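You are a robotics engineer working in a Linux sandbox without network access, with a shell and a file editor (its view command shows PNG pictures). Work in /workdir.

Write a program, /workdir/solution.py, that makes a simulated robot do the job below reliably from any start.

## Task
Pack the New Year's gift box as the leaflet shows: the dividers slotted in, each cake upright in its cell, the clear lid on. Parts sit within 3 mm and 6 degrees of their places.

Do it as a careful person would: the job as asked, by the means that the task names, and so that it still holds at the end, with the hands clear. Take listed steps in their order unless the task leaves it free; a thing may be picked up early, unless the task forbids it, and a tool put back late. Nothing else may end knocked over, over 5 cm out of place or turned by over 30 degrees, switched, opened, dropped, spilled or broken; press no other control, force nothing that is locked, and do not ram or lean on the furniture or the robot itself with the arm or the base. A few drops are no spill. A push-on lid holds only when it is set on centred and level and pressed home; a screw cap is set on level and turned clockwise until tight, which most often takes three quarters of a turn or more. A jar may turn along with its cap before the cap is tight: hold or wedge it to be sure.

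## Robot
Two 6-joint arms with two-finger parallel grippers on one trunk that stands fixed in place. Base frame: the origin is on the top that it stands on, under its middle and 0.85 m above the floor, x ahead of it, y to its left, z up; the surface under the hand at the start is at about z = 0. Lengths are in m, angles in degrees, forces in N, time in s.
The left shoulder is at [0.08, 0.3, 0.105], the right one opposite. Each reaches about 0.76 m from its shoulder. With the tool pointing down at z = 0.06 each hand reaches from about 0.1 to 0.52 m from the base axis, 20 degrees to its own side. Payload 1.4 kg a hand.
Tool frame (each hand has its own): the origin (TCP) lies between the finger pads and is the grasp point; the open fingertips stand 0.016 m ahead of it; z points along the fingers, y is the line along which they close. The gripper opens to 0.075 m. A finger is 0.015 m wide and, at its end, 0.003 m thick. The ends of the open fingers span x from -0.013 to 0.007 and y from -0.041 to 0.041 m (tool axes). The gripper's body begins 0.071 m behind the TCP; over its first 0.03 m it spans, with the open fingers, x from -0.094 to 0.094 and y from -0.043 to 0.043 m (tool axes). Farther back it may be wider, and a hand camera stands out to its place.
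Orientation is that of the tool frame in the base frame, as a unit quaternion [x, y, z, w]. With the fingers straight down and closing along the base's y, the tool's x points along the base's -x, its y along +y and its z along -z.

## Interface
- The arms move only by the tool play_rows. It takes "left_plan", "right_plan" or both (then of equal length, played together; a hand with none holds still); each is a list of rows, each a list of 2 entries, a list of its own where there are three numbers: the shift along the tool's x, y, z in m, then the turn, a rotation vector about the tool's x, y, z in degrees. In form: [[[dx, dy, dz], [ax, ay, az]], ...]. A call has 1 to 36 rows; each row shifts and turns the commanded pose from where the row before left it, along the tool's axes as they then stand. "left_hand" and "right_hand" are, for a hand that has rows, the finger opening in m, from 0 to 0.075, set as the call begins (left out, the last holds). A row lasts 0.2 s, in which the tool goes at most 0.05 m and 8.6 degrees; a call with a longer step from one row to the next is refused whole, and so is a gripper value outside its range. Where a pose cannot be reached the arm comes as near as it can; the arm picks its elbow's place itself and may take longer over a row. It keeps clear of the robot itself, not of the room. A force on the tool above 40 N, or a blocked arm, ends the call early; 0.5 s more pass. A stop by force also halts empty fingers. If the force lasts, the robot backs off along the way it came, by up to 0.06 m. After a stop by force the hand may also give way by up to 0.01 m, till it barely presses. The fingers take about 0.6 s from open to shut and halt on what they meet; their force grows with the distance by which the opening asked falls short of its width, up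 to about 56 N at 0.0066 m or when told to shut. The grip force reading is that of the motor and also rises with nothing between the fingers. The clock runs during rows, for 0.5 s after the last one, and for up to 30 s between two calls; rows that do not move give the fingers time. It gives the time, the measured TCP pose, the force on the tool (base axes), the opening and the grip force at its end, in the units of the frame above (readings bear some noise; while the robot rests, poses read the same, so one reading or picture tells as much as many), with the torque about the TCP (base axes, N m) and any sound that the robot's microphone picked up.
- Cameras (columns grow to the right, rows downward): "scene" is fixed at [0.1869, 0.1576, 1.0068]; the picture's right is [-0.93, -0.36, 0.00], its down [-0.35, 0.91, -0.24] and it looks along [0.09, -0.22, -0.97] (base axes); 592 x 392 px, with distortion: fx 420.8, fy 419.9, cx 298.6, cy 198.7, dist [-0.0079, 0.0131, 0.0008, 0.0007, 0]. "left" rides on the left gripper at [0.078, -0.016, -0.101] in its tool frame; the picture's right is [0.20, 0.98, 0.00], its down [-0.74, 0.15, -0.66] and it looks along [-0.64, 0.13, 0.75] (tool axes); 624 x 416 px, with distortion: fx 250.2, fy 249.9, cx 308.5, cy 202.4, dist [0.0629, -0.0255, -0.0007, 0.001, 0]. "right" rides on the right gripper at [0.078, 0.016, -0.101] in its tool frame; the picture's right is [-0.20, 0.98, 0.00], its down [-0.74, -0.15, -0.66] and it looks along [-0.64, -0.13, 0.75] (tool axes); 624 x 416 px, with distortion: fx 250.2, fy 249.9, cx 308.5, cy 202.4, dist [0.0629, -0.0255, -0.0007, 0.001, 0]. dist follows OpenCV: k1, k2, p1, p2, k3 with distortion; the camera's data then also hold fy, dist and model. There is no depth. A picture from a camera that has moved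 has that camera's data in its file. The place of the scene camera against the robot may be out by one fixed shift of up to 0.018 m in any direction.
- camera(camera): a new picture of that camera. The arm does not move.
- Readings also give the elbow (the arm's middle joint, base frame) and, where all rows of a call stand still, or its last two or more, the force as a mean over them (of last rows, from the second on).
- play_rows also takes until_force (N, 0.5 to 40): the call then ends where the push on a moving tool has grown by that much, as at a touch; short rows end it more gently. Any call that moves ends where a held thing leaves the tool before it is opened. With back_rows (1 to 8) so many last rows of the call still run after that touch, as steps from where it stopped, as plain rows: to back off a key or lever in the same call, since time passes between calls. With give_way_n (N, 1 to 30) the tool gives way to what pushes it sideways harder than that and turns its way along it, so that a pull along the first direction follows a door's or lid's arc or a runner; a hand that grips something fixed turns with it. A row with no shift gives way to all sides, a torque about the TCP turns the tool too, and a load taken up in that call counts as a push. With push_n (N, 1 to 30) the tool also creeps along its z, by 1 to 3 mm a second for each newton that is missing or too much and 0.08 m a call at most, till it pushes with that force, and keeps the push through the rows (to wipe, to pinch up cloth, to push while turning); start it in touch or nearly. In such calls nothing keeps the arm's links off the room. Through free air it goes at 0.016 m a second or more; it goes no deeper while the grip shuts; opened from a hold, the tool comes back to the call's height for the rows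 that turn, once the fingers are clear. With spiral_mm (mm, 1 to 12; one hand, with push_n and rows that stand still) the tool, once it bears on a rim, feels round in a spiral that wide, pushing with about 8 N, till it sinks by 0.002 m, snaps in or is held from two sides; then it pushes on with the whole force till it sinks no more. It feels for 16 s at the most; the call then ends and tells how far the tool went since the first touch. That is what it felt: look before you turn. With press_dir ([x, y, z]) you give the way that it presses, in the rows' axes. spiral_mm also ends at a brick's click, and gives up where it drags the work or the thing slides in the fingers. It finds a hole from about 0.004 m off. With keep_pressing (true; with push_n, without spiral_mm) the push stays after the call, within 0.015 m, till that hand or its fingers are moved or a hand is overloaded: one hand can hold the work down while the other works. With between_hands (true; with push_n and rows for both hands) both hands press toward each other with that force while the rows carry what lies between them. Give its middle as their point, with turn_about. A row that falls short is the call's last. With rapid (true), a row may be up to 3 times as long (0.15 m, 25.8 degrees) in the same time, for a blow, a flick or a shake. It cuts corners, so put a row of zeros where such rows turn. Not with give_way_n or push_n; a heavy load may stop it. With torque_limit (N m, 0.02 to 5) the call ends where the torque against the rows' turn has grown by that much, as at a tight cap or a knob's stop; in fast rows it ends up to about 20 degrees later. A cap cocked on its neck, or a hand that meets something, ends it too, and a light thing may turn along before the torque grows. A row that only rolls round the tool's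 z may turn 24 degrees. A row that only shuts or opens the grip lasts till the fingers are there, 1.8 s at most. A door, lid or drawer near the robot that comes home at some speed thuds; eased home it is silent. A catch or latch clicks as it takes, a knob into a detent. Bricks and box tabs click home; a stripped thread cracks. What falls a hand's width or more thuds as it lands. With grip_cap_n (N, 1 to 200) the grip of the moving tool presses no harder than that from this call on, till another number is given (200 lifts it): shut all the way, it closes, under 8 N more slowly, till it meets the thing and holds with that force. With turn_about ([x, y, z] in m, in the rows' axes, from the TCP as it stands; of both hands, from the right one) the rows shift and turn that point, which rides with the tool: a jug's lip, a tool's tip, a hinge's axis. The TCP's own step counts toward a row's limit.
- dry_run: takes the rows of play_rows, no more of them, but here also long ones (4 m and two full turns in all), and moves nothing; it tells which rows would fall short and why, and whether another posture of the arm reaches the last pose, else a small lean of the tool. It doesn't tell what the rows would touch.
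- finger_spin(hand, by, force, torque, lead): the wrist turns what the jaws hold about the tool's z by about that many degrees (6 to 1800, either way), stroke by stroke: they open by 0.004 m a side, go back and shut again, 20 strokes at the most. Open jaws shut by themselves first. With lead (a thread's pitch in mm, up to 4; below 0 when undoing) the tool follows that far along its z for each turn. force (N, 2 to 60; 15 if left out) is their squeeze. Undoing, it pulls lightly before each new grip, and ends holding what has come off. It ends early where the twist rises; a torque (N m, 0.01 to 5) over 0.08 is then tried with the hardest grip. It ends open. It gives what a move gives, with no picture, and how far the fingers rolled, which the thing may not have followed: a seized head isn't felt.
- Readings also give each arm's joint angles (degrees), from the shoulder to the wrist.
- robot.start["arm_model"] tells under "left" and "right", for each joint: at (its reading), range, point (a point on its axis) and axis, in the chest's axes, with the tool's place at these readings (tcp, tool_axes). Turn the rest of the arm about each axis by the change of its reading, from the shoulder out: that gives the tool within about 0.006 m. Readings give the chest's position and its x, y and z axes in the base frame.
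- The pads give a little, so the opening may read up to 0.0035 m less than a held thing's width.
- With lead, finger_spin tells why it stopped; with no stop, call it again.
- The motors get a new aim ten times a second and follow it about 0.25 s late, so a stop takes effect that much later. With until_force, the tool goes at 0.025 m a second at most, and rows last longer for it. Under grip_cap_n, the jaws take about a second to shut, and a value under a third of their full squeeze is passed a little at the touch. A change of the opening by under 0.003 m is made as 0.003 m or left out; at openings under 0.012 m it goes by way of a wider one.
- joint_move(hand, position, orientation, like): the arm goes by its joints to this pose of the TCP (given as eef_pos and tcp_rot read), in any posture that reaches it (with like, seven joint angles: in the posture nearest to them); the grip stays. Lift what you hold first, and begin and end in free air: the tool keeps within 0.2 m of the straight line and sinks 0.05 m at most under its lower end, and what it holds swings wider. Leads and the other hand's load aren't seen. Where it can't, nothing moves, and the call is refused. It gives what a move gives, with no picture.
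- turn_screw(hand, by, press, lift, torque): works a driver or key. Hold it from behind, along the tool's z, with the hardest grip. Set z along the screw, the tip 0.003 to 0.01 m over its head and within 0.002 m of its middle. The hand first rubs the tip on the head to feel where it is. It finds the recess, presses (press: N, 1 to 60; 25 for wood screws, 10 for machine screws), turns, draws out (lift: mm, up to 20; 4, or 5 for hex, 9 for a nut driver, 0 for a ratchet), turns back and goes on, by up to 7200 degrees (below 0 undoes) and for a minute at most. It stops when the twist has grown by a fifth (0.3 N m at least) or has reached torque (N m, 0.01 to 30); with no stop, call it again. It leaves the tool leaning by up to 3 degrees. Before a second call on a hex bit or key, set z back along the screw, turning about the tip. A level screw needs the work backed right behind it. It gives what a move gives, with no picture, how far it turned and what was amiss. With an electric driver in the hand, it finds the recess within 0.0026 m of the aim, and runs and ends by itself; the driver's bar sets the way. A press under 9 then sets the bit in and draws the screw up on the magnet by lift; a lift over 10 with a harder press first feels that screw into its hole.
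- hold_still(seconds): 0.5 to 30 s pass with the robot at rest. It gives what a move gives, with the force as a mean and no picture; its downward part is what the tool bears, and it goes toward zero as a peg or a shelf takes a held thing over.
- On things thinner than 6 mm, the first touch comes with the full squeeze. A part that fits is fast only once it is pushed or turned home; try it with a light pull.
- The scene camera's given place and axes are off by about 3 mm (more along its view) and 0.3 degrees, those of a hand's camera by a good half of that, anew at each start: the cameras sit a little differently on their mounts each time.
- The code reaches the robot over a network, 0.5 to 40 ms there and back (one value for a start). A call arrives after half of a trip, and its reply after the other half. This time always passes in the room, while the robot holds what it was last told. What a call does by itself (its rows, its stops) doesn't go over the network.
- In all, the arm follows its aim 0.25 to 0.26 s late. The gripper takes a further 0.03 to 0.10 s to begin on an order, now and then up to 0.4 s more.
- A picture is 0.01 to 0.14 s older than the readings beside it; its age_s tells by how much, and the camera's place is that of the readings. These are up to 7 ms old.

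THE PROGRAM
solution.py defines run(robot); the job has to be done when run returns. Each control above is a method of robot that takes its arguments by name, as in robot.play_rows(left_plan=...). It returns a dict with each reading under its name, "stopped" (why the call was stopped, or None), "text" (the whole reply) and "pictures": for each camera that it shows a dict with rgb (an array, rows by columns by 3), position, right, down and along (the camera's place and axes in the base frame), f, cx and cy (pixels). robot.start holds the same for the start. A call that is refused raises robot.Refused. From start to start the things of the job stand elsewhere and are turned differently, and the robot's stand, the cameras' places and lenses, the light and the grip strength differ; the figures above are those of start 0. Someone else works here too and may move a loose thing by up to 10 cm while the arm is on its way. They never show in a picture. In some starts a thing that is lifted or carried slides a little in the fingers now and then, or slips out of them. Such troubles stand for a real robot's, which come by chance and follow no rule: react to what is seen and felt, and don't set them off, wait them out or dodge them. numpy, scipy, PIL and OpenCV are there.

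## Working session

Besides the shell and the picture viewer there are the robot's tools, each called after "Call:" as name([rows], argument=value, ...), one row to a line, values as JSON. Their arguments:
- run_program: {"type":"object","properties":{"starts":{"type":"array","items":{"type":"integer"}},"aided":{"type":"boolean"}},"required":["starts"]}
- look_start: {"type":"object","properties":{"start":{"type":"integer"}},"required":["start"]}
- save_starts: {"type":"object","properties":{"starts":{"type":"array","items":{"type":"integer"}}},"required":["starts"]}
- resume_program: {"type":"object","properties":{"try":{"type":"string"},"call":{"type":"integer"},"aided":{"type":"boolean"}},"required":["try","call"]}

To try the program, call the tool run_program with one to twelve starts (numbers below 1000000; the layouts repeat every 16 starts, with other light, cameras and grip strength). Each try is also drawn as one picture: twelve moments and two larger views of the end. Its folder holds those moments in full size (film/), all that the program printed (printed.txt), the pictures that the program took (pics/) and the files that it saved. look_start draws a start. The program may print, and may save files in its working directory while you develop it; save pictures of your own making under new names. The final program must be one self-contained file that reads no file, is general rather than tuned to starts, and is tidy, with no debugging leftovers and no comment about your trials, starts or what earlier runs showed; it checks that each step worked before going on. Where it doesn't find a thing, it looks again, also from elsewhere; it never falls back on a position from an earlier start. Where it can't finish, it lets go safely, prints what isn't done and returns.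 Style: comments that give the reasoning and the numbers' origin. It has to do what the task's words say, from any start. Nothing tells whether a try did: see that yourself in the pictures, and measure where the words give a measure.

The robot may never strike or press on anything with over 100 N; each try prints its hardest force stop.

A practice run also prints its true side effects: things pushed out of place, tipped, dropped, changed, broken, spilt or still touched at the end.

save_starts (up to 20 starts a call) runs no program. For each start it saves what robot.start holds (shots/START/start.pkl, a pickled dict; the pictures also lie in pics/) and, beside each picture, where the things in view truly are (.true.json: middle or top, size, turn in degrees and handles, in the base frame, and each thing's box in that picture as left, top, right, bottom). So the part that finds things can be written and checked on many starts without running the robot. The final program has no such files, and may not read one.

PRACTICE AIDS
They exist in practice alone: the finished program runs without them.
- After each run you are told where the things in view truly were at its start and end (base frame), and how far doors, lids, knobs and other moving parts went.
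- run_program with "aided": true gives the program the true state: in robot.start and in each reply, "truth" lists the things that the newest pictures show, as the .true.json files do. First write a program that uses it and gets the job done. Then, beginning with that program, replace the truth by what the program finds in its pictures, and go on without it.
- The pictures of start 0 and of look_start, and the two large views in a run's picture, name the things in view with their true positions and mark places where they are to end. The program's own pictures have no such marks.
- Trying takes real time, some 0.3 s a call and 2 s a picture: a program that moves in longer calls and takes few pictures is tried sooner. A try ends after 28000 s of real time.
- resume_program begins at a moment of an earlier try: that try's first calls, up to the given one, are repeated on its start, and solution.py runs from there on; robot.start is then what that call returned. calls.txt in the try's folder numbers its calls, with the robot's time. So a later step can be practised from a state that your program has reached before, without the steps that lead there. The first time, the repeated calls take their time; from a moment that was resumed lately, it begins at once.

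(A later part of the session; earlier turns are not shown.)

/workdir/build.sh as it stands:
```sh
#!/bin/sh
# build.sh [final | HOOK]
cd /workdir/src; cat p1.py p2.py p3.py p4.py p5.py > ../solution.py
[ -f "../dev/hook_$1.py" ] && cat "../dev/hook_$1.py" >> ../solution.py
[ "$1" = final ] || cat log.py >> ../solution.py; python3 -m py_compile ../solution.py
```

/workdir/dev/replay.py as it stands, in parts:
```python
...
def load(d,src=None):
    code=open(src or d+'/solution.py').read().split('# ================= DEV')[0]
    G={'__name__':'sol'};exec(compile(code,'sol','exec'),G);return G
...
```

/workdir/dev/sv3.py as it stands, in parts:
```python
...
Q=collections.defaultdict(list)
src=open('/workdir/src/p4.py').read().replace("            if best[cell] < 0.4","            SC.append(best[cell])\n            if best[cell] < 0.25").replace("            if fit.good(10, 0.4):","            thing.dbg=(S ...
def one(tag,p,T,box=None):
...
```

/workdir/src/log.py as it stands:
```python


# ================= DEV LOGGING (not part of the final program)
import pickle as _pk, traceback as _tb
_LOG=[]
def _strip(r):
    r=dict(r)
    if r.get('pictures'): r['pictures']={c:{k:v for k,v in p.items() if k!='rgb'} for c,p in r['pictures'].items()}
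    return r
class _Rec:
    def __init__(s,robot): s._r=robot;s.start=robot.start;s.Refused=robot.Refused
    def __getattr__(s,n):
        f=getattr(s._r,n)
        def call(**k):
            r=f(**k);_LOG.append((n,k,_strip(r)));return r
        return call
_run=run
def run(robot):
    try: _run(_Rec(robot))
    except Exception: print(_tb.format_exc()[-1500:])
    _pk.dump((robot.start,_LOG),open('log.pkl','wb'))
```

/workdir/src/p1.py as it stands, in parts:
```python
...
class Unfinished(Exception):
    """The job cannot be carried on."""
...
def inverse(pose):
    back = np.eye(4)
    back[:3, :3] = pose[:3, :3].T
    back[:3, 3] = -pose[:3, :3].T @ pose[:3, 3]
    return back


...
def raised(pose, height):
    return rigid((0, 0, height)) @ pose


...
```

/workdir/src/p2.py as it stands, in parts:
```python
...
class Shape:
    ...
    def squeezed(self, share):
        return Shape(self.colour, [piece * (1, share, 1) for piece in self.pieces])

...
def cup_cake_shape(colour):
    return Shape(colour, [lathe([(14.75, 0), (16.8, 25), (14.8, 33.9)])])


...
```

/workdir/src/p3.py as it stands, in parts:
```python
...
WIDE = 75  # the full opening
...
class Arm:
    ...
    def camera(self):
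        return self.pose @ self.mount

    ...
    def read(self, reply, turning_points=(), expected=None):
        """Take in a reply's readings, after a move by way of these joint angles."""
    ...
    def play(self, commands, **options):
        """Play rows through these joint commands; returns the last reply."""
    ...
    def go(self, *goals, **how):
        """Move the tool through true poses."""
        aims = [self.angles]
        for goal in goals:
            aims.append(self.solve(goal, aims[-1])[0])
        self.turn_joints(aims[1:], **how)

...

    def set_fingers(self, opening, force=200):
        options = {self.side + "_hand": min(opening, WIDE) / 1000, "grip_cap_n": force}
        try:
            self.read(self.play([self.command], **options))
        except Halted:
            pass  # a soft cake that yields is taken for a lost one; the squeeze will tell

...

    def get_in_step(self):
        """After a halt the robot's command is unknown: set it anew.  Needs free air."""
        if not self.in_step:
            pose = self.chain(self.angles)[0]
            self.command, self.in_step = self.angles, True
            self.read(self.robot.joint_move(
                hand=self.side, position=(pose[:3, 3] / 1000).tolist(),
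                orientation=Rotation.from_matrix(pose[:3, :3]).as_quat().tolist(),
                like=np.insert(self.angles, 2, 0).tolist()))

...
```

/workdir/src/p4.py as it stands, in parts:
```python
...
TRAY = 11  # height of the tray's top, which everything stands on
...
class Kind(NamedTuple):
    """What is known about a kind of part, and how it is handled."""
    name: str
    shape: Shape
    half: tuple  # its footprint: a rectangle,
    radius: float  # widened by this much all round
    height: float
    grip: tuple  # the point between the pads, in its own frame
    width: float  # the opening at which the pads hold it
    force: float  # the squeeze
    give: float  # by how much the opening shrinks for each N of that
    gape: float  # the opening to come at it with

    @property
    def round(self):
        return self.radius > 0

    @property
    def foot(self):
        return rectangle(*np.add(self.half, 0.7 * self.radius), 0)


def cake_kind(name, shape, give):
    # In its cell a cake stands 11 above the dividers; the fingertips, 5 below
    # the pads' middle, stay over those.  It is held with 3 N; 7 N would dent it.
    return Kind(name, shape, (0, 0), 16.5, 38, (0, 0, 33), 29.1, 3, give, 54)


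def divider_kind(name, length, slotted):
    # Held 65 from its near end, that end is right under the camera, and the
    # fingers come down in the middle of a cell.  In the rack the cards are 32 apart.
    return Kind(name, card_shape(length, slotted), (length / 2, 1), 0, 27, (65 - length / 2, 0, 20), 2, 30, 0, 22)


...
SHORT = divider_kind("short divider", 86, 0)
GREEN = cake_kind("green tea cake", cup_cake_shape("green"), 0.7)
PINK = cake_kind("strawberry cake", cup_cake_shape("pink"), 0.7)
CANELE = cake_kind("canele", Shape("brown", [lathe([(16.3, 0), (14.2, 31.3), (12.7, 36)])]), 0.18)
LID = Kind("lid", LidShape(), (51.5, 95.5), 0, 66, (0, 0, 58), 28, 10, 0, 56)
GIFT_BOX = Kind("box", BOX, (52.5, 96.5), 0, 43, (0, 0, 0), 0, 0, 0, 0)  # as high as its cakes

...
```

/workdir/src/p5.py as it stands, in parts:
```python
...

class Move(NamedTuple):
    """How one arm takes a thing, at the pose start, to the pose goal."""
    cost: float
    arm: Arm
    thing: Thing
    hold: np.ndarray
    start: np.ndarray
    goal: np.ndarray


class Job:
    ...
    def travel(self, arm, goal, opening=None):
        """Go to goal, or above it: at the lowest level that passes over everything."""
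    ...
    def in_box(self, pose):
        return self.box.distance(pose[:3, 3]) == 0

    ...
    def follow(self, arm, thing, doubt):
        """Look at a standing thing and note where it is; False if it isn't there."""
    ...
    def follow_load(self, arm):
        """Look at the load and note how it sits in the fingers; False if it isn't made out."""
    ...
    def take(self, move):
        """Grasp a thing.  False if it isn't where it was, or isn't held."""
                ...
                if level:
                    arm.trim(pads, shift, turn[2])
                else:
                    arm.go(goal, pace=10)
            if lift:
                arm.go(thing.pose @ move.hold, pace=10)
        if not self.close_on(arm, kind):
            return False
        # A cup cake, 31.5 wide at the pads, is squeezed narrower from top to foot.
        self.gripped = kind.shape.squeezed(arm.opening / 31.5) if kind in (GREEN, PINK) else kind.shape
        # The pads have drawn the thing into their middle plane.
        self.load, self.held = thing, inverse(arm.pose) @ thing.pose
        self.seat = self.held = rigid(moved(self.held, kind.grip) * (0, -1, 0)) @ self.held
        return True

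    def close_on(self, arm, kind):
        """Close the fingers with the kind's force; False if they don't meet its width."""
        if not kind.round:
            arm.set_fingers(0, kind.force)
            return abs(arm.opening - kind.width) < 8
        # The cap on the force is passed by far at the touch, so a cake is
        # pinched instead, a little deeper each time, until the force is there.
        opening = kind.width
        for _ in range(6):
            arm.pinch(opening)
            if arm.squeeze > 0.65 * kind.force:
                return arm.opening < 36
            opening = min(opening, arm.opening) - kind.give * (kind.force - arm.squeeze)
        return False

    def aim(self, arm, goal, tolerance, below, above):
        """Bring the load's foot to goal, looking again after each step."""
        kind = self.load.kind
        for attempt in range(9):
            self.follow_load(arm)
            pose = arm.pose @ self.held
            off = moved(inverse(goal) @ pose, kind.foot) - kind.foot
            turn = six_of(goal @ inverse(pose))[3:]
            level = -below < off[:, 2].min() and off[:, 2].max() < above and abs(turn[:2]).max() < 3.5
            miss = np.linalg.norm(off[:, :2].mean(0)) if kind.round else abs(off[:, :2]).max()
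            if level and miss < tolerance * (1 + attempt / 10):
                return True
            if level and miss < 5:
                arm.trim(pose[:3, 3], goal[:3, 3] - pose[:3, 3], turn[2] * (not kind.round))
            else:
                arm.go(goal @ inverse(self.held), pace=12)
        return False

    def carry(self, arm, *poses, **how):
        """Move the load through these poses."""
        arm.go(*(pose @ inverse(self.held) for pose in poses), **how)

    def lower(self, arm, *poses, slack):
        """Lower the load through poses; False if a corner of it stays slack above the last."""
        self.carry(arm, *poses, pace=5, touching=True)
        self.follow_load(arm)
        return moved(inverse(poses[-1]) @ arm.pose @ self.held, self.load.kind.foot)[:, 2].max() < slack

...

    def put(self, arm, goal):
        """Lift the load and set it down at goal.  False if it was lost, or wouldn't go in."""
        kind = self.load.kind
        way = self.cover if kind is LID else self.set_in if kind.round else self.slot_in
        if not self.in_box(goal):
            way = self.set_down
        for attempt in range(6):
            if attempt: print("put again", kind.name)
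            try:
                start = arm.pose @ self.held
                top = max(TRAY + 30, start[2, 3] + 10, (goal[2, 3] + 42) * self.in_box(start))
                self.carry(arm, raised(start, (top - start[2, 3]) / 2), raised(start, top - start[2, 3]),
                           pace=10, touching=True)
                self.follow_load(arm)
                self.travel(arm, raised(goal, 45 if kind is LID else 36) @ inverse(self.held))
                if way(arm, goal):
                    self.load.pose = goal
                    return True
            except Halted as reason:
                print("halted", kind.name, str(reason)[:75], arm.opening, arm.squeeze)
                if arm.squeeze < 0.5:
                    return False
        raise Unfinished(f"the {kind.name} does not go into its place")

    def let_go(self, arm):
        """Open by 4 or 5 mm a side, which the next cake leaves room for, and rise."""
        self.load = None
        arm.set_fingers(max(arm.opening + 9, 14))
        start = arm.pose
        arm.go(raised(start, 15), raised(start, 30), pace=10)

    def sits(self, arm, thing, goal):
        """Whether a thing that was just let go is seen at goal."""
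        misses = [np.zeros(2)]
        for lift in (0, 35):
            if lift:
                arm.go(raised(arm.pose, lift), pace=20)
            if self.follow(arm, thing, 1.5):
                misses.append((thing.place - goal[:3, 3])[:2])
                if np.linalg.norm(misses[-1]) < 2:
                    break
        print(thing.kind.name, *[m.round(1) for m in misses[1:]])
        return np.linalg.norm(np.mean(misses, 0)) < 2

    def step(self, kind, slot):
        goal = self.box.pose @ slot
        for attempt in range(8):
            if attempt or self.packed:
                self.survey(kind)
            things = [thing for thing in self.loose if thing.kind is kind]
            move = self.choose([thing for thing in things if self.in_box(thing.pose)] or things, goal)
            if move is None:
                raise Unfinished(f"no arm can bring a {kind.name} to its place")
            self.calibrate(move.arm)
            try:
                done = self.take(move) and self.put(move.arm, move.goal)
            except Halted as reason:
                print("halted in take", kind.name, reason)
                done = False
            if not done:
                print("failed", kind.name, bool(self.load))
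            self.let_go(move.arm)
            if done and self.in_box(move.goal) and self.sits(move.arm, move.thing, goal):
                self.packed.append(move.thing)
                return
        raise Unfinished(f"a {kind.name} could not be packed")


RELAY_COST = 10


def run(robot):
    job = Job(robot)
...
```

```bash
cd /workdir && ./build.sh && python3 - <<'EOF'
import pickle,glob,numpy as np
for f in sorted(glob.glob('runs/016*/log.pkl')):
    s,log=pickle.load(open(f,'rb'));o=[]
    for i,(n,k,r) in enumerate(log):
        for h in('left','right'):
            if k.get(h+'_hand',1)==0:
                nx=[x[2] for x in log[i+1:i+8] if h+'_opening' in x[2]]
                o.append('%.1f/%.0f>%.1f/%.0f'%(1000*r[h+'_opening'],r[h+'_grip_force'],1000*nx[-1][h+'_opening'],nx[-1][h+'_grip_force']))
    print(f[5:-8],*o)
    print('   sounds',[(i,l) for i,(n,k,r) in enumerate(log) for l in r['text'].split('\n') if 'sound' in l or 'heard' in l or 'thud' in l][:6])
EOF
cat dev/replay.py; cat dev/regress.py
```

```text
016_start0 1.1/56>1.1/56 1.1/56>1.1/56 1.4/29>1.4/29 1.1/56>1.1/56 28.8/14>28.8/14
   sounds []
016_start19 0.9/55>0.9/55 1.5/29>1.5/29 1.2/55>1.5/29 0.9/55>0.9/55 29.1/12>29.1/12
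   sounds []
016_start2 1.2/32>1.2/32 1.2/32>1.2/32 1.2/32>1.2/32 1.2/32>1.2/32 28.8/14>28.8/13
   sounds []
016_start5 1.0/58>1.0/58 1.0/58>1.0/58 1.3/30>1.3/31 1.0/58>1.0/58 28.9/14>28.9/14
   sounds []
016_start7 1.2/31>1.2/31 1.2/31>1.2/31 1.2/33>1.2/34 1.2/31>1.2/31 28.8/12>28.8/12
   sounds []
016_start8 1.0/28>1.0/29 1.0/57>1.0/57 1.3/30>1.3/30 1.3/30>1.3/30 29.0/12>29.0/12
   sounds []
"""replay.py RUN [first last] : trace of a logged run; pictures of fits for calls first..last"""
import sys,os,pickle,glob,time
os.environ['PARTS']=''
from PIL import Image
import numpy as np, cv2
sys.path.insert(0,'/workdir')
from mg import montage
np.set_printoptions(precision=1,suppress=True,linewidth=220)
import re
V=os.environ.get('V')
class End(BaseException): pass
class Fake:
    class Refused(Exception): pass
    def __init__(s,d):
        s.start,s.log=pickle.load(open(d+'/log.pkl','rb'));s.n=0
        s.files=[f for f in sorted(glob.glob(d+'/pics/*.png'),key=lambda f:int(os.path.basename(f).split('_')[0])) if not os.path.basename(f).startswith('000')]
        s.k=0;s.truth=s.start.get('truth',[]);s.time=0
    def __getattr__(s,name):
        def call(**k):
            if s.n>=len(s.log): raise End()
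            n,kk,r=s.log[s.n];s.n+=1
            if n!=name: print('DIVERGED',s.n,n,name);raise End()
            if isinstance(r,str): raise s.Refused(r)
            r=dict(r)
            if r.get('pictures'):
                P={}
                for c,p in r['pictures'].items():
                    f=s.files[s.k];s.k+=1;assert c in f,(c,f)
                    P[c]=dict(p,rgb=np.array(Image.open(f).convert('RGB')))
                r['pictures']=P
            s.truth=r.get('truth',s.truth);s.time=r.get('time',s.time);s.last=r
            return r
        return call
def load(d,src=None):
    code=open(src or d+'/solution.py').read().split('# ================= DEV')[0]
    G={'__name__':'sol'};exec(compile(code,'sol','exec'),G);return G
def draw(pic,items=(),box=None,s=1.5,gam=.65,text=''):
    x0,y0,x1,y1=box or (0,0,pic.columns,pic.rows)
    im=((pic.rgb[y0:y1,x0:x1,::-1].clip(0,255)/255.)**gam*255).astype(np.uint8);im=cv2.resize(im,None,fx=s,fy=s,interpolation=cv2.INTER_CUBIC)
    for P,col in items:
        for p in P: cv2.circle(im,tuple(np.round(((np.array(p)-[x0,y0]+.5)*s-.5)*16).astype(int).clip(-10**6,10**6).tolist()),14,col,-1,16,4)
    cv2.putText(im,text,(4,16),0,.5,(0,255,255),1,16)
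    return im
def marks(pic,shape,pose,hidden=0):
    out=[];hidden=pic.hidden|hidden
    for P,uv,n,F,l in shape.edge_sets(pic,pose,2):
        k=pic.shows(uv,hidden)
        if not k.any(): continue
        f,ok=pic.find_edges(F,uv[k],n[k],2,l);ok&=abs(((f-uv[k])*n[k]).sum(1))<1
        out+=[(uv[k][ok],(0,255,0)),(uv[k][~ok],(255,255,0))]
    return out
def replay(d,first=10**9,last=0,src=None,trace=(0,10**9),hook=None):
    G=load(d,src);R=Fake(d);fits=[];S={}
    def say(*a):
        f=S.pop('f',[]) if a[0].strip() in('load','thing') else []
        if a[0].strip()=='go': S['f']=[]
        if trace[0]<=R.n<=trace[1]: print(re.sub(r'(?<=\d)\. ',' ',re.sub(' +',' ',' '.join(str(x) for x in(R.n,*a,*f)))).replace('[ ','['))
    F0=G['Fit'].__init__
    def init(s,pic,shape,guess,cov,hidden=0,*a,**k):
        F0(s,pic,shape,guess,cov,hidden,*a,**k)
        if first<=R.n<=last: fits.append((R.n,pic,shape,s,hidden))
        if pic.columns>600:
            if V: say('   fit',getattr(shape,'colour','finger'),'%d/%d'%(s.met,s.due),s.change,'sd',np.sqrt(np.diag(s.covariance)))
            else: S.setdefault('f',[]).append('%d/%d'%(s.met,s.due))
    G['Fit'].__init__=init
    def wrap(cls,name):
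        f=getattr(cls,name)
        def w(s,*a,**k):
            if cls.__name__=='Job': S['job']=s
            if name not in QUIET and name not in('lower','let_go','take'): say('>',name,*[getattr(x,'side',None) or getattr(x,'name',None) or '' for x in a])
            r=f(s,*a,**k)
            if name=='go':
                e=G['six_of'](G['inverse'](a[-1])@s.pose);say('  go',s.side[0],'z%.0f'%a[-1][2,3],'miss',e,*(('q',s.angles.round(),'t%.0f'%R.time) if V else ()))
            elif name=='set_fingers': say('  fingers',a,'%.1f'%s.opening,R.last[s.side+'_grip_force'])
            elif name=='follow_load' and S['job'].load:
                j=S['job'];P=a[0].pose@j.held;say('  load',r,'box',rel(j,P),'held',G['six_of'](j.held)[:3],tr(j,j.load.kind,P))
            elif name=='follow': say('  thing',r,rel(s,a[1].pose),tr(s,a[1].kind,a[1].pose))
            elif r is False or r is np.False_: say('<',name,r)
            return r
        setattr(cls,name,w)
    def rel(j,P):
        Q=G['inverse'](j.box.pose)@P;y=G['yaw_of'](Q);return np.r_[Q[:3,3],G['six_of'](G['upright']((0,0,0),-y)@Q)[3:5],y]
    def tr(j,kind,P):
        if True:
            b=[t for t in R.truth if t['name']=='gift box'] or [t for n,k,r in R.log if not isinstance(r,str) for t in r.get('truth',[]) if t['name']=='gift box']
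            if not b: return ''
            S['box']=G['upright']((1000*b[0]['centre'][0],1000*b[0]['centre'][1],11),b[0]['yaw']+90)
        T=[t for t in R.truth if kind.name in t['name'] and 'foot_top_z' in t]
        if not T: return 'T?'
        q=(G['inverse'](j.box.pose)@P)[:3,3]
        c=[G['moved'](G['inverse'](S['box']),1000*np.array(t['centre'][:2]+t['foot_top_z'][:1])) for t in T]
        i=np.argmin([np.linalg.norm(x-q) for x in c]);return 'T %s tilt %s'%(c[i],T[i].get('tilt'))
    QUIET={'go','set_fingers','follow','follow_load'}
    for n in 'survey calibrate take put aim let_go step slot_in cover set_in sits lower follow follow_load park'.split()+list(G.get('TRACE',[])):
        if hasattr(G['Job'],n): wrap(G['Job'],n)
    for n in('go','set_fingers'): wrap(G['Arm'],n)
    if hook: hook(G,R,S)
    try: G['run'](R)
    except End: print('end of log')
    return G,R,S,fits
def show(fits,cols=3,box=None,s=1.0):
    ims={}
    for n,pic,shape,f,h in fits: ims.setdefault(n,[pic,[]])[1].extend(marks(pic,shape,f.pose,h))
    L=[draw(p,m,box if p.columns>600 else None,s,text=str(n)) for n,(p,m) in ims.items()]
    H,W=max(i.shape[0] for i in L),max(i.shape[1] for i in L);cols=min(cols,len(L))
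    o=np.zeros((H*-(-len(L)//cols),W*cols,3),np.uint8)
    for k,i in enumerate(L): o[k//cols*H:k//cols*H+i.shape[0],k%cols*W:k%cols*W+i.shape[1]]=i
    cv2.imwrite('/workdir/v/a.png',o)
if __name__=='__main__':
    d='/workdir/runs/'+sys.argv[1];a=[int(x) for x in sys.argv[2:6]]
    tr_=(a[0],a[1]) if a else (0,10**9);f,l=(a[2],a[3]) if len(a)>2 else (10**9,0)
    def stop(G,R,S): R.log=R.log[:max(tr_[1],l)+1] if tr_[1]<len(R.log) and not R.start.get('truth') else R.log
    G,R,S,fits=replay(d,f,l,os.environ.get('SRC'),tr_,stop)
    if fits: show(fits,int(os.environ.get('COLS',3)),eval(os.environ.get('BOX','(150,40,470,330)')),float(os.environ.get('S',1.6)))
"""regress.py RUN... : re-run all fits of logged runs with the present source"""
import sys;sys.path.insert(0,'/workdir/dev')
from replay import *
import io,contextlib
N={};exec(compile(''.join(open(f'/workdir/src/p{i}.py').read() for i in range(1,6)),'new','exec'),N)
out={}
def collect(run):
    def hook(G,R,S):
        P0=G['Picture'].__init__
        def pinit(s,data): P0(s,data);s.data=data
        G['Picture'].__init__=pinit
        F0=G['Fit'].__init__
        names={id(G[k].shape):(k,'shape') for k in 'LONG SHORT GREEN PINK CANELE LID GIFT_BOX'.split()}
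        pass
        def init(s,pic,shape,guess,cov,hidden=0):
            F0(s,pic,shape,guess,cov,hidden)
            if not hasattr(pic,'new'): pic.new=N['Picture'](pic.data)
            pic.new.hidden=pic.hidden
            if id(shape) in names: k,a=names[id(shape)];sh=getattr(N[k],a)
            else: k,a='finger','';sh=N['FingerShape'].__new__(N['FingerShape']);sh.__dict__.update(shape.__dict__)
            f=N['Fit'](pic.new,sh,guess,cov,hidden)
            d=(f.pose-s.pose)[:3,3]
            if s.due>15: out.setdefault((k,a,pic.columns>600),[]).append((s.met/max(s.due,1),f.met/max(f.due,1),np.linalg.norm(d),*(f.change-s.change),R.n))
        G['Fit'].__init__=init
    with contextlib.redirect_stdout(io.StringIO()):
        try: replay('/workdir/runs/'+run,trace=(0,0),hook=hook)
        except Exception as e: print(e,file=sys.stderr)
for r in sys.argv[1:]: collect(r)
np.set_printoptions(precision=2)
for k,v in sorted(out.items()):
    v=np.array(v);print(k,len(v),'share old/new p10',np.percentile(v[:,:2],10,axis=0),'med',np.median(v[:,:2],0),'diff p50/90/100',np.percentile(v[:,2],[50,90,100]),'bias',np.median(v[:,3:9],0))
```

```bash
cd /workdir && python3 - <<'EOF'
import re
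def sub(f,a,b):
    s=open(f).read();assert s.count(a)==1,(f,a,s.count(a));open(f,'w').write(s.replace(a,b))
def between(f,a,b,new):
    s=open(f).read();i=s.index(a);j=s.index(b,i) if b else len(s);open(f,'w').write(s[:i]+new+s[j:])
between('src/p3.py','    def set_fingers(','    def get_in_step','''    def stand(self, **options):
        """Play one row that does not move the arm."""
        try:
            self.read(self.play([self.command], **options))
        except Halted:
            pass  # a soft cake that yields is taken for a lost one; the squeeze will tell

    def set_fingers(self, opening, force=200):
        self.stand(**{self.side + "_hand": min(opening, WIDE) / 1000}, grip_cap_n=force)

    def pinch(self, opening):
        """Close the fingers to about this opening, and no farther.

        Fingers that a thing keeps from reaching their order clench by several
        mm more.  A stroke of 2 is made as 3, so with that they do reach it.
        """
        if self.opening < opening + 5.5:
            self.set_fingers(opening + 6)
        self.set_fingers(opening + 3)
        self.set_fingers(self.opening - 2.05)

    def feel(self, count):
        """The squeeze as a mean of some readings; a single one scatters by 0.35 N."""
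        squeezes = [self.squeeze]
        while len(squeezes) < count:
            self.stand()
            squeezes.append(self.squeeze)
        return np.mean(squeezes)

''')
sub('src/p4.py','''    width: float  # the opening at which the pads hold it
    force: float  # the squeeze
    give: float  # by how much the opening shrinks for each N of that
''','''    width: float  # the opening at which the pads hold it
    force: float  # the squeeze that it is held with
''')
sub('src/p4.py','def cake_kind(name, shape, give):','def cake_kind(name, shape, width):')
sub('src/p4.py','It is held with 3 N; 7 N would dent it.','A cake weighs some 0.2 N; 7 N dent it.')
sub('src/p4.py','(0, 0, 33), 29.1, 3, give, 54)','(0, 0, 33), width, 0.8, 54)')
sub('src/p4.py','2, 30, 0, 22)','2, 30, 22)')
sub('src/p4.py','cup_cake_shape("green"), 0.7)','cup_cake_shape("green"), 31.5)')
sub('src/p4.py','cup_cake_shape("pink"), 0.7)','cup_cake_shape("pink"), 31.5)')
sub('src/p4.py','])]), 0.18)','])]), 29.4)')
sub('src/p4.py','28, 10, 0, 56)','28, 10, 56)')
sub('src/p4.py','(0, 0, 0), 0, 0, 0, 0)','(0, 0, 0), 0, 0, 0)')
f='src/p5.py'
sub(f,'''        # A cup cake, 31.5 wide at the pads, is squeezed narrower from top to foot.
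        self.gripped = kind.shape.squeezed(arm.opening / 31.5) if kind in (GREEN, PINK) else kind.shape
''','''        # A cup cake gives by 1 mm of its 32, from top to foot.
        self.gripped = kind.shape.squeezed(0.97) if kind in (GREEN, PINK) else kind.shape
''')
between(f,"        # The cap on the force is passed","    def aim(",'''        # A cap on the force is passed by far at the touch, so a cake is pinched
        # instead, 1 mm deeper each time, until the force is there.
        opening = kind.width
        for _ in range(6):
            arm.pinch(opening)
            if arm.feel(2) > kind.force:
                return arm.opening < 36
            opening = min(opening + 0.5, arm.opening) - 1
        return False

    def watch(self, arm):
        """Look at the load; if it isn't made out, feel whether it is still there."""
        kind = self.load.kind
        if not self.follow_load(arm):
            # Empty fingers read under 0.3 N, or shut if they were told to.
            if arm.feel(4) < 0.35 if kind.round else arm.opening < kind.width / 4:
                raise Lost

''')
sub(f,'''        for attempt in range(9):
            self.follow_load(arm)''','''        for attempt in range(9):
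            self.watch(arm)''')
sub(f,'''pace=5, touching=True)
        self.follow_load(arm)''','''pace=5, touching=True)
        self.watch(arm)''')
between(f,"    def put(self","    def let_go",'''    def put(self, arm, goal):
        """Lift the load and set it down at goal, trying anew if it doesn't go in."""
        kind = self.load.kind
        way = self.cover if kind is LID else self.set_in if kind.round else self.slot_in
        if not self.in_box(goal):
            way = self.set_down
        for attempt in range(6):
            try:
                if attempt:
                    print("put again", kind.name)
                    self.watch(arm)
                start = arm.pose @ self.held
                lift = max(TRAY + 30, start[2, 3] + 10, (goal[2, 3] + 42) * self.in_box(start)) - start[2, 3]
                self.carry(arm, raised(start, lift / 2), raised(start, lift), pace=10, touching=True)
                self.watch(arm)
                self.travel(arm, raised(goal, 45 if kind is LID else 36) @ inverse(self.held))
                if way(arm, goal):
                    self.load.pose = goal
                    return
            except Halted as reason:
                print("halted", kind.name, str(reason)[:75], arm.opening, arm.squeeze)
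        raise Unfinished(f"the {kind.name} does not go into its place")

''')
between(f,"    def sits(","    def step(",'''    def sits(self, arm, thing, goal):
        """Whether a thing that was just let go is seen at goal.

        3 mm are allowed, and one look can be off by 1.4.
        """
        misses = []
        for lift, doubt in ((0, 1.5), (20, 1.5), (20, 4)):
            if lift:
                arm.go(raised(arm.pose, lift), pace=20, opening=WIDE)
            if self.follow(arm, thing, doubt):
                misses.append((thing.place - goal[:3, 3])[:2])
                if np.linalg.norm(np.mean(misses, 0)) < 1.5 + 0.3 * len(misses):
                    print(thing.kind.name, *[m.round(1) for m in misses], lift)
                    return True
        print("not seated", thing.kind.name, *[m.round(1) for m in misses])
        return False

''')
between(f,"            try:\n                done = self.take(move)","        raise Unfinished(f\"a {kind.name} could not",'''            done = False
            try:
                if self.take(move):
                    self.put(move.arm, move.goal)
                    done = True
            except (Halted, Lost) as reason:
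                print("halted or lost", kind.name, repr(reason))
            if not done:
                print("failed", kind.name, bool(self.load))
            self.let_go(move.arm)
            if done and self.in_box(move.goal) and self.sits(move.arm, move.thing, goal):
                self.packed.append(move.thing)
                return
''')
sub(f,'''class Move(NamedTuple):''','''class Lost(Exception):
    """The load is no longer between the fingers."""


class Move(NamedTuple):''')
sub('src/log.py',"    try: _run(_Rec(robot))\n","    try: _run(_Rec(robot));_Rec(robot).camera(camera='scene')\n")
EOF
./build.sh; cat runs/016*/printed.txt | awk 'NF<3 || /\] \[/' ; python3 - <<'EOF'
import pickle
s,log=pickle.load(open('/workdir/runs/016_start0/log.pkl','rb'))
for t in log[-1][2]['truth'][:4]: print(t)
print([t['name'] for t in s['truth']])
EOF
```

```text
canele [1.6 1.5] [2.3 1.1]
strawberry cake [-1.9 -1.6] [-3.5 -2.4]
{'name': 'long divider', 'centre': [0.26, -0.181, 0.03], 'size': [0.174, 0.002, 0.027], 'yaw': -101.0, 'tilt': 0, 'foot_top_z': [0.016, 0.043]}
{'name': 'short divider', 'centre': [0.252, -0.225, 0.03], 'size': [0.086, 0.002, 0.027], 'yaw': 169.0, 'tilt': 0, 'foot_top_z': [0.016, 0.043]}
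{'name': 'short divider', 'centre': [0.26, -0.181, 0.03], 'size': [0.086, 0.002, 0.027], 'yaw': 169.0, 'tilt': 0, 'foot_top_z': [0.016, 0.043]}
{'name': 'short divider', 'centre': [0.268, -0.139, 0.03], 'size': [0.086, 0.002, 0.027], 'yaw': 169.0, 'tilt': 0, 'foot_top_z': [0.016, 0.043]}
['long divider', 'short divider', 'short divider', 'short divider', 'green tea cake', 'canele', 'strawberry cake', 'canele', 'canele', 'strawberry cake', 'canele', 'green tea cake', 'gift box lid', 'shop scale tare button', 'rusk pouch', 'gift box']
```

```bash
cd /workdir && cat > dev/check.py <<'EOF'
"""check.py PREFIX... : final offsets in the box frame, from the truth of aided runs"""
import pickle,glob,sys,numpy as np
SL={'long divider':[(0,0,30,90)],'short divider':[(0,y,30,0) for y in(44,0,-44)],'green tea cake':[(22,66,35,None),(-22,-66,35,None)],
'strawberry cake':[(22,-22,35,None),(-22,22,35,None)],'canele':[(22,22,35,None),(22,-66,35,None),(-22,66,35,None),(-22,-22,35,None)],'gift box lid':[(0,0,49,90)]}
def check(T,c,yaw):
    a=np.radians(yaw);R=np.array([[np.cos(a),np.sin(a)],[-np.sin(a),np.cos(a)]]);out=[];ok=True
    for n,S in SL.items():
        for x,y,z,w in S:
            C=[(R@(1000*np.array(t['centre'][:2])-c)-(x,y),t) for t in T if t['name']==n]
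            if not C: out.append(n[0]+'?');ok=False;continue
            d,t=min(C,key=lambda e:np.linalg.norm(e[0]));m=np.linalg.norm(d);dz=1000*t['centre'][2]-z
            dw=0 if w is None else (t['yaw']-yaw-w+90)%180-90
            bad=m>3 or abs(dz)>1.5 or abs(dw)>5 or t.get('tilt',0)>5;ok&=not bad
            out.append('%s%.1f'%('L' if 'lid' in n else n[0],m)+('!(%.0f,%.0f,%s)'%(dz,dw,t.get('tilt')) if bad else ''))
    return ('OK  ' if ok else 'BAD ')+' '.join(out)
if __name__=='__main__':
  for f in sorted(sum([glob.glob(f'/workdir/runs/{a}*/log.pkl') for a in sys.argv[1:]],[])):
    s,log=pickle.load(open(f,'rb'))
    R=[r for n,k,r in log if isinstance(r,dict)]
    b=[t for r in R for t in r.get('truth',[]) if t['name']=='gift box']
    if not b: print(f,'no truth');continue
    print(f[14:-8],len(log),check(R[-1]['truth'],1000*np.array(b[-1]['centre'][:2]),b[-1]['yaw']+90))
EOF
python3 dev/check.py 016
```

```text
016_start0 396 OK  l0.0 s1.3 s0.0 s0.9 g0.9 g1.9 s1.3 s1.0 c1.8 c1.4 c2.0 c2.0 L1.0
016_start19 392 OK  l1.0 s1.2 s1.0 s1.2 g1.1 g2.6 s1.0 s1.5 c2.8 c0.7 c1.6 c1.3 L1.0
016_start2 403 BAD l0.0 s0.2 s0.0 s0.2 g2.0 g0.9 s0.2 s1.5 c2.9 c1.3 c0.4 c3.0!(0,0,0) L1.4
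016_start5 409 OK  l1.0 s0.1 s1.0 s1.5 g1.7 g2.7 s1.6 s0.8 c0.6 c0.6 c1.6 c0.8 L0.0
016_start7 406 OK  l0.0 s0.4 s0.0 s0.4 g2.0 g0.3 s0.7 s0.7 c2.3 c0.6 c0.7 c1.1 L2.0
016_start8 443 BAD l0.0 s0.9 s1.4 s0.5 g0.8 g138.8!(0,0,0) s2.4 s1.0 c0.5 c0.9 c1.1 c0.5 L1.0
```

Call:
run_program(starts=[101,102,103,104], aided=true)

```text
start 101: the program ran to its end; ended at 608 s after 482 calls; force stops 0; side effects: none; picture: runs/030_start101/film.png
truly, at the start (base frame, m): long divider middle [0.477, -0.09, 0.025], turned -86.0 degrees; short divider middle [0.445, -0.092, 0.025], turned -86.0 degrees; short divider middle [0.413, -0.095, 0.025], turned -86.0 degrees; short divider middle [0.381, -0.097, 0.025], turned -86.0 degrees; green tea cake middle [0.244, 0.17, 0.03], turned 4.0 degrees; canele middle [0.367, 0.242, 0.03], turned 4.0 degrees; strawberry cake middle [0.529, -0.122, 0.03], turned 4.0 degrees; canele middle [0.303, 0.237, 0.03], turned 4.0 degrees; canele middle [0.372, 0.179, 0.03], turned 4.0 degrees; strawberry cake middle [0.239, 0.233, 0.03], turned 4.0 degrees; canele middle [0.308, 0.175, 0.03], turned 4.0 degrees; green tea cake middle [0.523, -0.042, 0.03], turned 4.0 degrees; gift box lid middle [0.482, 0.151, 0.044], turned -86.0 degrees; shop scale tare button middle [0.371, 0.379, 0.064], slid to -0.0 (shut 0.0, open 0.002); rusk pouch middle [0.382, -0.297, 0.011], turned -88.0 degrees; rusk pouch middle [0.39, -0.412, 0.011], turned -83.0 degrees
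truly, at the end (base frame, m): long divider middle [0.295, -0.089, 0.03], turned -86.0 degrees; short divider middle [0.298, -0.133, 0.03], turned 4.0 degrees; short divider middle [0.295, -0.089, 0.03], turned -176.0 degrees; short divider middle [0.292, -0.045, 0.03], turned -176.0 degrees; green tea cake middle [0.313, -0.02, 0.035], turned -12.0 degrees; canele middle [0.275, -0.111, 0.035], turned -75.0 degrees; strawberry cake middle [0.319, -0.108, 0.035], turned 21.0 degrees; canele middle [0.268, -0.025, 0.035], turned -39.0 degrees; canele middle [0.321, -0.154, 0.035], turned -35.0 degrees; strawberry cake middle [0.273, -0.068, 0.035], turned -61.0 degrees; canele middle [0.315, -0.065, 0.035], turned -24.0 degrees; green tea cake middle [0.278, -0.157, 0.035], turned 10.0 degrees; gift box lid middle [0.295, -0.09, 0.049], turned -86.0 degrees; rusk pouch middle [0.39, -0.412, 0.011], turned -83.0 degrees; rusk pouch middle [0.382, -0.297, 0.011], turned -88.0 degrees; shop scale middle [0.51, 0.449, 0.21], turned -86.0 degrees
truly, parts that move: shop scale tare button slides from 0 (shut) to 2 (open) mm: -0 at the start, -0 to -0 on the way, -0 at the end
long divider [ 0.5 -0.3] 0
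short divider [0.  0.1] 0
short divider [-0.3 -0.5] 0
short divider [-0.3 -0.4] 0
green tea cake [1.  1.2] 0
canele [0.4 0.1] 0
not seated strawberry cake [-2.3 -2.1] [-2.9 -2.5] [-3.3 -2.7]
strawberry cake [0.7 0.8] 0
canele [-0.6 -1. ] 0
canele [-0.7 -0.3] 0
strawberry cake [ 0.7 -0.2] 0
canele [-0.   0.4] 0
green tea cake [0.3 0.4] 0
halted lid stopped in row 9 (left hand): the held thing left the tool; the commanded p 9.6 0.0
put again lid
halted or lost lid Lost()
failed lid True
lid [ 0.1 -0.7] 0

start 102: the program ran to its end; ended at 566 s after 450 calls; force stops 0; side effects: none; picture: runs/030_start102/film.png
truly, at the start (base frame, m): long divider middle [0.439, -0.192, 0.025], turned -98.0 degrees; short divider middle [0.408, -0.187, 0.025], turned -98.0 degrees; short divider middle [0.376, -0.183, 0.025], turned -98.0 degrees; short divider middle [0.344, -0.179, 0.025], turned -98.0 degrees; green tea cake middle [0.264, 0.11, 0.03], turned -8.0 degrees; canele middle [0.399, 0.156, 0.03], turned -8.0 degrees; strawberry cake middle [0.484, -0.233, 0.03], turned -8.0 degrees; canele middle [0.336, 0.164, 0.03], turned -8.0 degrees; canele middle [0.391, 0.093, 0.03], turned -8.0 degrees; strawberry cake middle [0.272, 0.173, 0.03], turned -8.0 degrees; canele middle [0.327, 0.102, 0.03], turned -8.0 degrees; green tea cake middle [0.495, -0.154, 0.03], turned -8.0 degrees; gift box lid middle [0.493, 0.043, 0.044], turned -98.0 degrees; shop scale tare button middle [0.43, 0.289, 0.064], slid to -0.0 (shut 0.0, open 0.002); rusk pouch middle [0.305, -0.376, 0.011], turned -100.0 degrees; shop scale middle [0.581, 0.329, 0.21], turned -98.0 degrees
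truly, at the end (base frame, m): long divider middle [0.262, -0.152, 0.03], turned -98.0 degrees; short divider middle [0.255, -0.197, 0.03], turned 172.0 degrees; short divider middle [0.261, -0.153, 0.03], turned 172.0 degrees; short divider middle [0.268, -0.109, 0.03], turned 172.0 degrees; green tea cake middle [0.232, -0.216, 0.035], turned -70.0 degrees; canele middle [0.249, -0.083, 0.035], turned -50.0 degrees; strawberry cake middle [0.281, -0.178, 0.035], turned 12.0 degrees; canele middle [0.274, -0.221, 0.035], turned -48.0 degrees; canele middle [0.237, -0.17, 0.035], turned -46.0 degrees; strawberry cake middle [0.244, -0.128, 0.035], turned -69.0 degrees; canele middle [0.285, -0.134, 0.035], turned -30.0 degrees; green tea cake middle [0.292, -0.092, 0.035], turned 15.0 degrees; gift box lid middle [0.262, -0.153, 0.049], turned -98.0 degrees; rusk pouch middle [0.305, -0.376, 0.011], turned -100.0 degrees; rusk pouch middle [0.289, -0.489, 0.011], turned -95.0 degrees; shop scale tare button middle [0.43, 0.289, 0.064], slid to -0.0 (shut 0.0, open 0.002)
truly, parts that move: shop scale tare button slides from 0 (shut) to 2 (open) mm: -0 at the start, -0 to -0 on the way, -0 at the end; ticket drawer slides from 0 (shut) to 360 (open) mm: 0 at the start, 0 to 0 on the way, 0 at the end
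put again long divider
long divider [ 0.5 -0.3] 0
short divider [ 0.1 -0.4] 0
short divider [-0.1 -0.3] 0
short divider [-0.1 -0.1] 0
green tea cake [-0.4 -0.8] 0
canele [-2.  -0.4] [-1.2  0. ] 20
strawberry cake [0.2 0.4] 0
canele [-1.   0.7] 0
canele [-0.2  0.9] 0
strawberry cake [0.7 0.1] 0
canele [-0.5  1.3] 0
green tea cake [ 0.7 -0.1] 0
lid [0.1 0.4] 0

start 103: the program ran to its end; ended at 582 s after 487 calls; force stops 0; side effects: none; picture: runs/030_start103/film.png
truly, at the start (base frame, m): long divider middle [0.447, -0.179, 0.025], turned -98.0 degrees; short divider middle [0.416, -0.175, 0.025], turned -98.0 degrees; short divider middle [0.384, -0.17, 0.025], turned -98.0 degrees; short divider middle [0.352, -0.166, 0.025], turned -98.0 degrees; green tea cake middle [0.272, 0.123, 0.03], turned -8.0 degrees; canele middle [0.408, 0.169, 0.03], turned -8.0 degrees; strawberry cake middle [0.492, -0.22, 0.03], turned -8.0 degrees; canele middle [0.344, 0.177, 0.03], turned -8.0 degrees; canele middle [0.399, 0.106, 0.03], turned -8.0 degrees; strawberry cake middle [0.281, 0.186, 0.03], turned -8.0 degrees; canele middle [0.336, 0.115, 0.03], turned -8.0 degrees; green tea cake middle [0.503, -0.141, 0.03], turned -8.0 degrees; gift box lid middle [0.501, 0.056, 0.044], turned -98.0 degrees; shop scale tare button middle [0.439, 0.301, 0.064], slid to -0.0 (shut 0.0, open 0.002); rusk pouch middle [0.313, -0.363, 0.011], turned -100.0 degrees; shop scale middle [0.59, 0.342, 0.21], turned -98.0 degrees
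truly, at the end (base frame, m): long divider middle [0.271, -0.141, 0.03], turned -98.0 degrees; short divider middle [0.264, -0.185, 0.03], turned 172.0 degrees; short divider middle [0.27, -0.141, 0.03], turned 172.0 degrees; short divider middle [0.276, -0.098, 0.03], turned 172.0 degrees; green tea cake middle [0.301, -0.077, 0.035], turned -27.0 degrees; canele middle [0.247, -0.16, 0.035], turned -83.0 degrees; strawberry cake middle [0.288, -0.166, 0.035], turned 14.0 degrees; canele middle [0.258, -0.072, 0.035], turned -49.0 degrees; canele middle [0.282, -0.209, 0.035], turned -35.0 degrees; strawberry cake middle [0.252, -0.117, 0.035], turned -49.0 degrees; canele middle [0.295, -0.121, 0.035], turned -36.0 degrees; green tea cake middle [0.24, -0.204, 0.035], turned -23.0 degrees; gift box lid middle [0.272, -0.141, 0.049], turned -98.0 degrees; rusk pouch middle [0.313, -0.363, 0.011], turned -100.0 degrees; rusk pouch middle [0.297, -0.476, 0.011], turned -95.0 degrees; shop scale tare button middle [0.439, 0.301, 0.064], slid to -0.0 (shut 0.0, open 0.002)
truly, parts that move: shop scale tare button slides from 0 (shut) to 2 (open) mm: -0 at the start, -0 to -0 on the way, -0 at the end
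long divider [0.6 0.2] 0
short divider [ 0.  -0.8] 0
short divider [-0.1 -0.6] 0
short divider [-0.  -0.6] 0
green tea cake [-0.2  0.5] 0
canele [-0.1  0.7] 0
strawberry cake [-0.6 -0.2] 0
canele [-1.3 -0.1] 0
canele [-0.2  0.4] 0
strawberry cake [ 0.4 -1.2] 0
canele [ 0.5 -0.2] 0
green tea cake [ 0.8 -0.4] 0
lid [ 1.1 -0.3] 0

start 104: the program ran to its end; ended at 606 s after 485 calls; force stops 0; side effects: none; picture: runs/030_start104/film.png
truly, at the start (base frame, m): long divider middle [0.48, -0.06, 0.025], turned -83.0 degrees; short divider middle [0.448, -0.064, 0.025], turned -83.0 degrees; short divider middle [0.417, -0.068, 0.025], turned -83.0 degrees; short divider middle [0.385, -0.072, 0.025], turned -83.0 degrees; green tea cake middle [0.234, 0.188, 0.03], turned 7.0 degrees; canele middle [0.354, 0.266, 0.03], turned 7.0 degrees; strawberry cake middle [0.534, -0.089, 0.03], turned 7.0 degrees; canele middle [0.29, 0.258, 0.03], turned 7.0 degrees; canele middle [0.361, 0.203, 0.03], turned 7.0 degrees; strawberry cake middle [0.226, 0.25, 0.03], turned 7.0 degrees; canele middle [0.298, 0.196, 0.03], turned 7.0 degrees; green tea cake middle [0.524, -0.009, 0.03], turned 7.0 degrees; gift box lid middle [0.473, 0.181, 0.044], turned -83.0 degrees; rusk pouch middle [0.396, -0.272, 0.011], turned -85.0 degrees; shop scale tare button middle [0.35, 0.403, 0.064], slid to -0.0 (shut 0.0, open 0.002); rusk pouch middle [0.41, -0.386, 0.011], turned -80.0 degrees
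truly, at the end (base frame, m): long divider middle [0.299, -0.068, 0.03], turned -83.0 degrees; short divider middle [0.303, -0.112, 0.03], turned 7.0 degrees; short divider middle [0.298, -0.069, 0.03], turned -173.0 degrees; short divider middle [0.293, -0.025, 0.03], turned -173.0 degrees; green tea cake middle [0.312, 0.0, 0.035], turned -10.0 degrees; canele middle [0.279, -0.09, 0.035], turned -47.0 degrees; strawberry cake middle [0.322, -0.088, 0.035], turned 22.0 degrees; canele middle [0.268, -0.005, 0.035], turned -38.0 degrees; canele middle [0.328, -0.131, 0.035], turned -33.0 degrees; strawberry cake middle [0.274, -0.047, 0.035], turned -60.0 degrees; canele middle [0.317, -0.043, 0.035], turned -22.0 degrees; green tea cake middle [0.285, -0.136, 0.035], turned -23.0 degrees; gift box lid middle [0.299, -0.068, 0.049], turned -83.0 degrees; rusk pouch middle [0.41, -0.386, 0.011], turned -80.0 degrees; rusk pouch middle [0.396, -0.272, 0.011], turned -85.0 degrees; shop scale middle [0.485, 0.48, 0.21], turned -83.0 degrees
truly, parts that move: shop scale tare button slides from 0 (shut) to 2 (open) mm: -0 at the start, -0 to -0 on the way, -0 at the end
long divider [ 0.3 -0.3] 0
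short divider [-0.3 -0.5] 0
short divider [-0.2 -0.6] 0
short divider [-0.2 -0.5] 0
green tea cake [-0.2 -0.7] 0
canele [-0.3 -0.6] 0
strawberry cake [-0.2 -0. ] 0
canele [-0.3  0.7] 0
canele [ 0.  -0.2] 0
strawberry cake [-0.2  1.2] 0
canele [0.2 1.5] 0
failed green tea cake False
failed green tea cake False
green tea cake [ 0.7 -0.2] 0
lid [0.4 0.5] 0
```

```bash
cd /workdir && ls runs/030_start101 runs/030_start101/film | head -40; ls runs/030_start101/pics | tail -4; cat > dev/frame.py <<'EOF'
import pickle,glob,json,numpy as np
def fit(P,Q):
    """rigid 2d: P ~ R Q + c"""
    p,q=P.mean(0),Q.mean(0);A,B=P-p,Q-q
    a=np.arctan2((B[:,0]*A[:,1]-B[:,1]*A[:,0]).sum(),(A*B).sum());R=np.array([[np.cos(a),-np.sin(a)],[np.sin(a),np.cos(a)]])
    return R,p-R@q,np.degrees(a)
if __name__=='__main__':
    S=[]
    for f in sorted(glob.glob('/workdir/shots/*/pics/*scene.true.json')):
        T=json.load(open(f));T=T if isinstance(T,list) else T.get('things',T)
        T=[t for t in T if any(k in t['name'] for k in('divider','cake','canele','gift box'))]
        if len(T)==14: S.append(np.r_[1000*np.array([t['centre'][:2] for t in T]),[[T[-1]['yaw']+90,0]]])
    S=np.unique(np.array(S),axis=0);print(len(S))
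    Q=S[0,:14]-S[0,13]
    for it in range(5):
        F=[fit(s[:14],Q) for s in S];L=np.array([(s[:14]-c)@R for s,(R,c,a) in zip(S,F)]);Q=L.mean(0)
        d=np.radians(np.mean([a-s[14,0] for s,(R,c,a) in zip(S,F)]));Q=(Q-Q[13])@np.array([[np.cos(d),np.sin(d)],[-np.sin(d),np.cos(d)]])
    print(Q.round(1).tolist(),L.std(0).round(2).max())
EOF
python3 dev/frame.py
```

```text
runs/030_start101:
calls.txt
film
film.png
log.pkl
pics
printed.txt
solution.py

runs/030_start101/film:
00_0s.png
01_38s.png
02_73s.png
03_108s.png
04_145s.png
05_208s.png
06_255s.png
07_341s.png
08_423s.png
09_500s.png
10_568s.png
11_608s.png
519_left.json
519_left.png
521_scene.json
521_scene.png
1
[[179.4, -16.1], [147.8, -16.1], [115.2, -16.3], [83.5, -15.4], [-33.3, 260.4], [95.1, 323.1], [229.0, -51.2], [30.8, 323.8], [95.2, 259.9], [-33.4, 323.6], [30.8, 260.7], [229.8, 28.4], [203.0, 223.9], [0.0, 0.0]] 0.0
```

```bash
cd /workdir && python3 - <<'EOF'
import sys;sys.path.insert(0,'dev')
from frame import *
S=[]
for f in sorted(glob.glob('/workdir/shots/*/pics/*scene.true.json')):
    T=json.load(open(f));T=T if isinstance(T,list) else T.get('things',T)
    b=[t for t in T if t['name']=='gift box'];tr=[t for t in T if 'tray' in t['name']]
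    T=[t for t in T if any(k in t['name'] for k in('divider','cake','canele','gift box lid'))]
    if len(T)==13: S.append(np.r_[1000*np.array([t['centre'][:2] for t in T]),[[T[-1]['yaw']+90,0]]])
S=np.unique(np.array(S),axis=0);print(len(S))
Q=np.array([[179.4, -16.1], [147.8, -16.1], [115.2, -16.3], [83.5, -15.4], [-33.3, 260.4], [95.1, 323.1], [229.0, -51.2], [30.8, 323.8], [95.2, 259.9], [-33.4, 323.6], [30.8, 260.7], [229.8, 28.4], [203.0, 223.9]])
for it in range(3):
    F=[fit(s[:13],Q) for s in S];L=np.array([(s[:13]-c)@R for s,(R,c,a) in zip(S,F)]);Q=L.mean(0)
print(Q.round(1).tolist(),L.std(0).round(2).max(),[round(a-s[13,0],1) for s,(R,c,a) in zip(S,F)])
# box and final dividers in that frame
B=[]
for f in sorted(glob.glob('runs/0[13]*/log.pkl')):
    s,log=pickle.load(open(f,'rb'));T=[t for t in s.get('truth',[]) if any(k in t['name'] for k in('divider','cake','canele','gift box lid'))]
    if len(T)!=13: continue
    R,c,a=fit(1000*np.array([t['centre'][:2] for t in T]),Q)
    b=[t for n,k,r in log if isinstance(r,dict) for t in r.get('truth',[]) if t['name']=='gift box']
    if b: print(f[5:-8],*[((1000*np.array(x['centre'][:2])-c)@R).round(1) for x in(b[0],b[-1])],len(b))
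EOF
```

```text
16
[[179.6, -16.2], [147.6, -16.1], [115.6, -15.9], [83.5, -15.8], [-33.3, 260.7], [95.1, 323.2], [229.2, -51.4], [31.0, 323.4], [94.8, 260.1], [-33.1, 323.8], [30.8, 260.6], [229.6, 28.5], [202.7, 223.7]] 0.33 [np.float64(-0.0), np.float64(0.6), np.float64(-0.1), np.float64(0.2), np.float64(0.1), np.float64(0.5), np.float64(0.3), np.float64(0.3), np.float64(0.7), np.float64(-0.2), np.float64(0.5), np.float64(0.5), np.float64(0.8), np.float64(0.3), np.float64(0.1), np.float64(0.2)]
010_start0 [ 0. -0.] [-0.8 -1.2] 92
010_start1 [-0.8 -0.1] [-0.7 -1.1] 78
010_start14 [-0.6 -0.6] [-0.7 -1.6] 80
010_start19 [-0.   0.1] [-1. -1.] 78
010_start4 [-0.8 -0.6] [0.3 0.3] 97
010_start8 [-0.1 -0.3] [-1.2 -1.2] 85
011_start0 [ 0. -0.] [-0.8 -1.2] 187
011_start19 [-0.   0.1] [-1. -1.] 211
011_start8 [-0.1 -0.3] [-1.2 -1.2] 192
013_start19 [-0.   0.1] [-0.   0.1] 47
013_start8 [-0.1 -0.3] [-0.1 -0.3] 6
014_start0 [ 0. -0.] [ 1.2 -0.8] 252
014_start19 [-0.   0.1] [-1. -1.] 291
014_start8 [-0.1 -0.3] [-1.2 -1.2] 370
015_start0 [ 0. -0.] [ 0.2 -1. ] 27
015_start19 [-0.   0.1] [-0.   0.1] 24
015_start7 [-0.3 -0.6] [-0.5  0.4] 27
015_start8 [-0.1 -0.3] [-1.1 -0.2] 23
016_start0 [ 0. -0.] [-0.8 -1.2] 332
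016_start19 [-0.   0.1] [-1. -1.] 266
016_start2 [-0.7 -0.6] [-1.6 -1.6] 262
016_start5 [-0.6 -0.5] [-1.6 -0.4] 243
016_start7 [-0.3 -0.6] [-1.2 -1.7] 248
016_start8 [-0.1 -0.3] [-1.2 -1.2] 283
030_start101 [-0.6 -0.5] [-1.7 -1.4] 298
030_start102 [-0.3 -0.5] [-1.3 -0.6] 296
030_start103 [-0.3 -0.6] [-1.2 -1.7] 315
030_start104 [-0.1 -0.3] [-1.2 -1.2] 252
```

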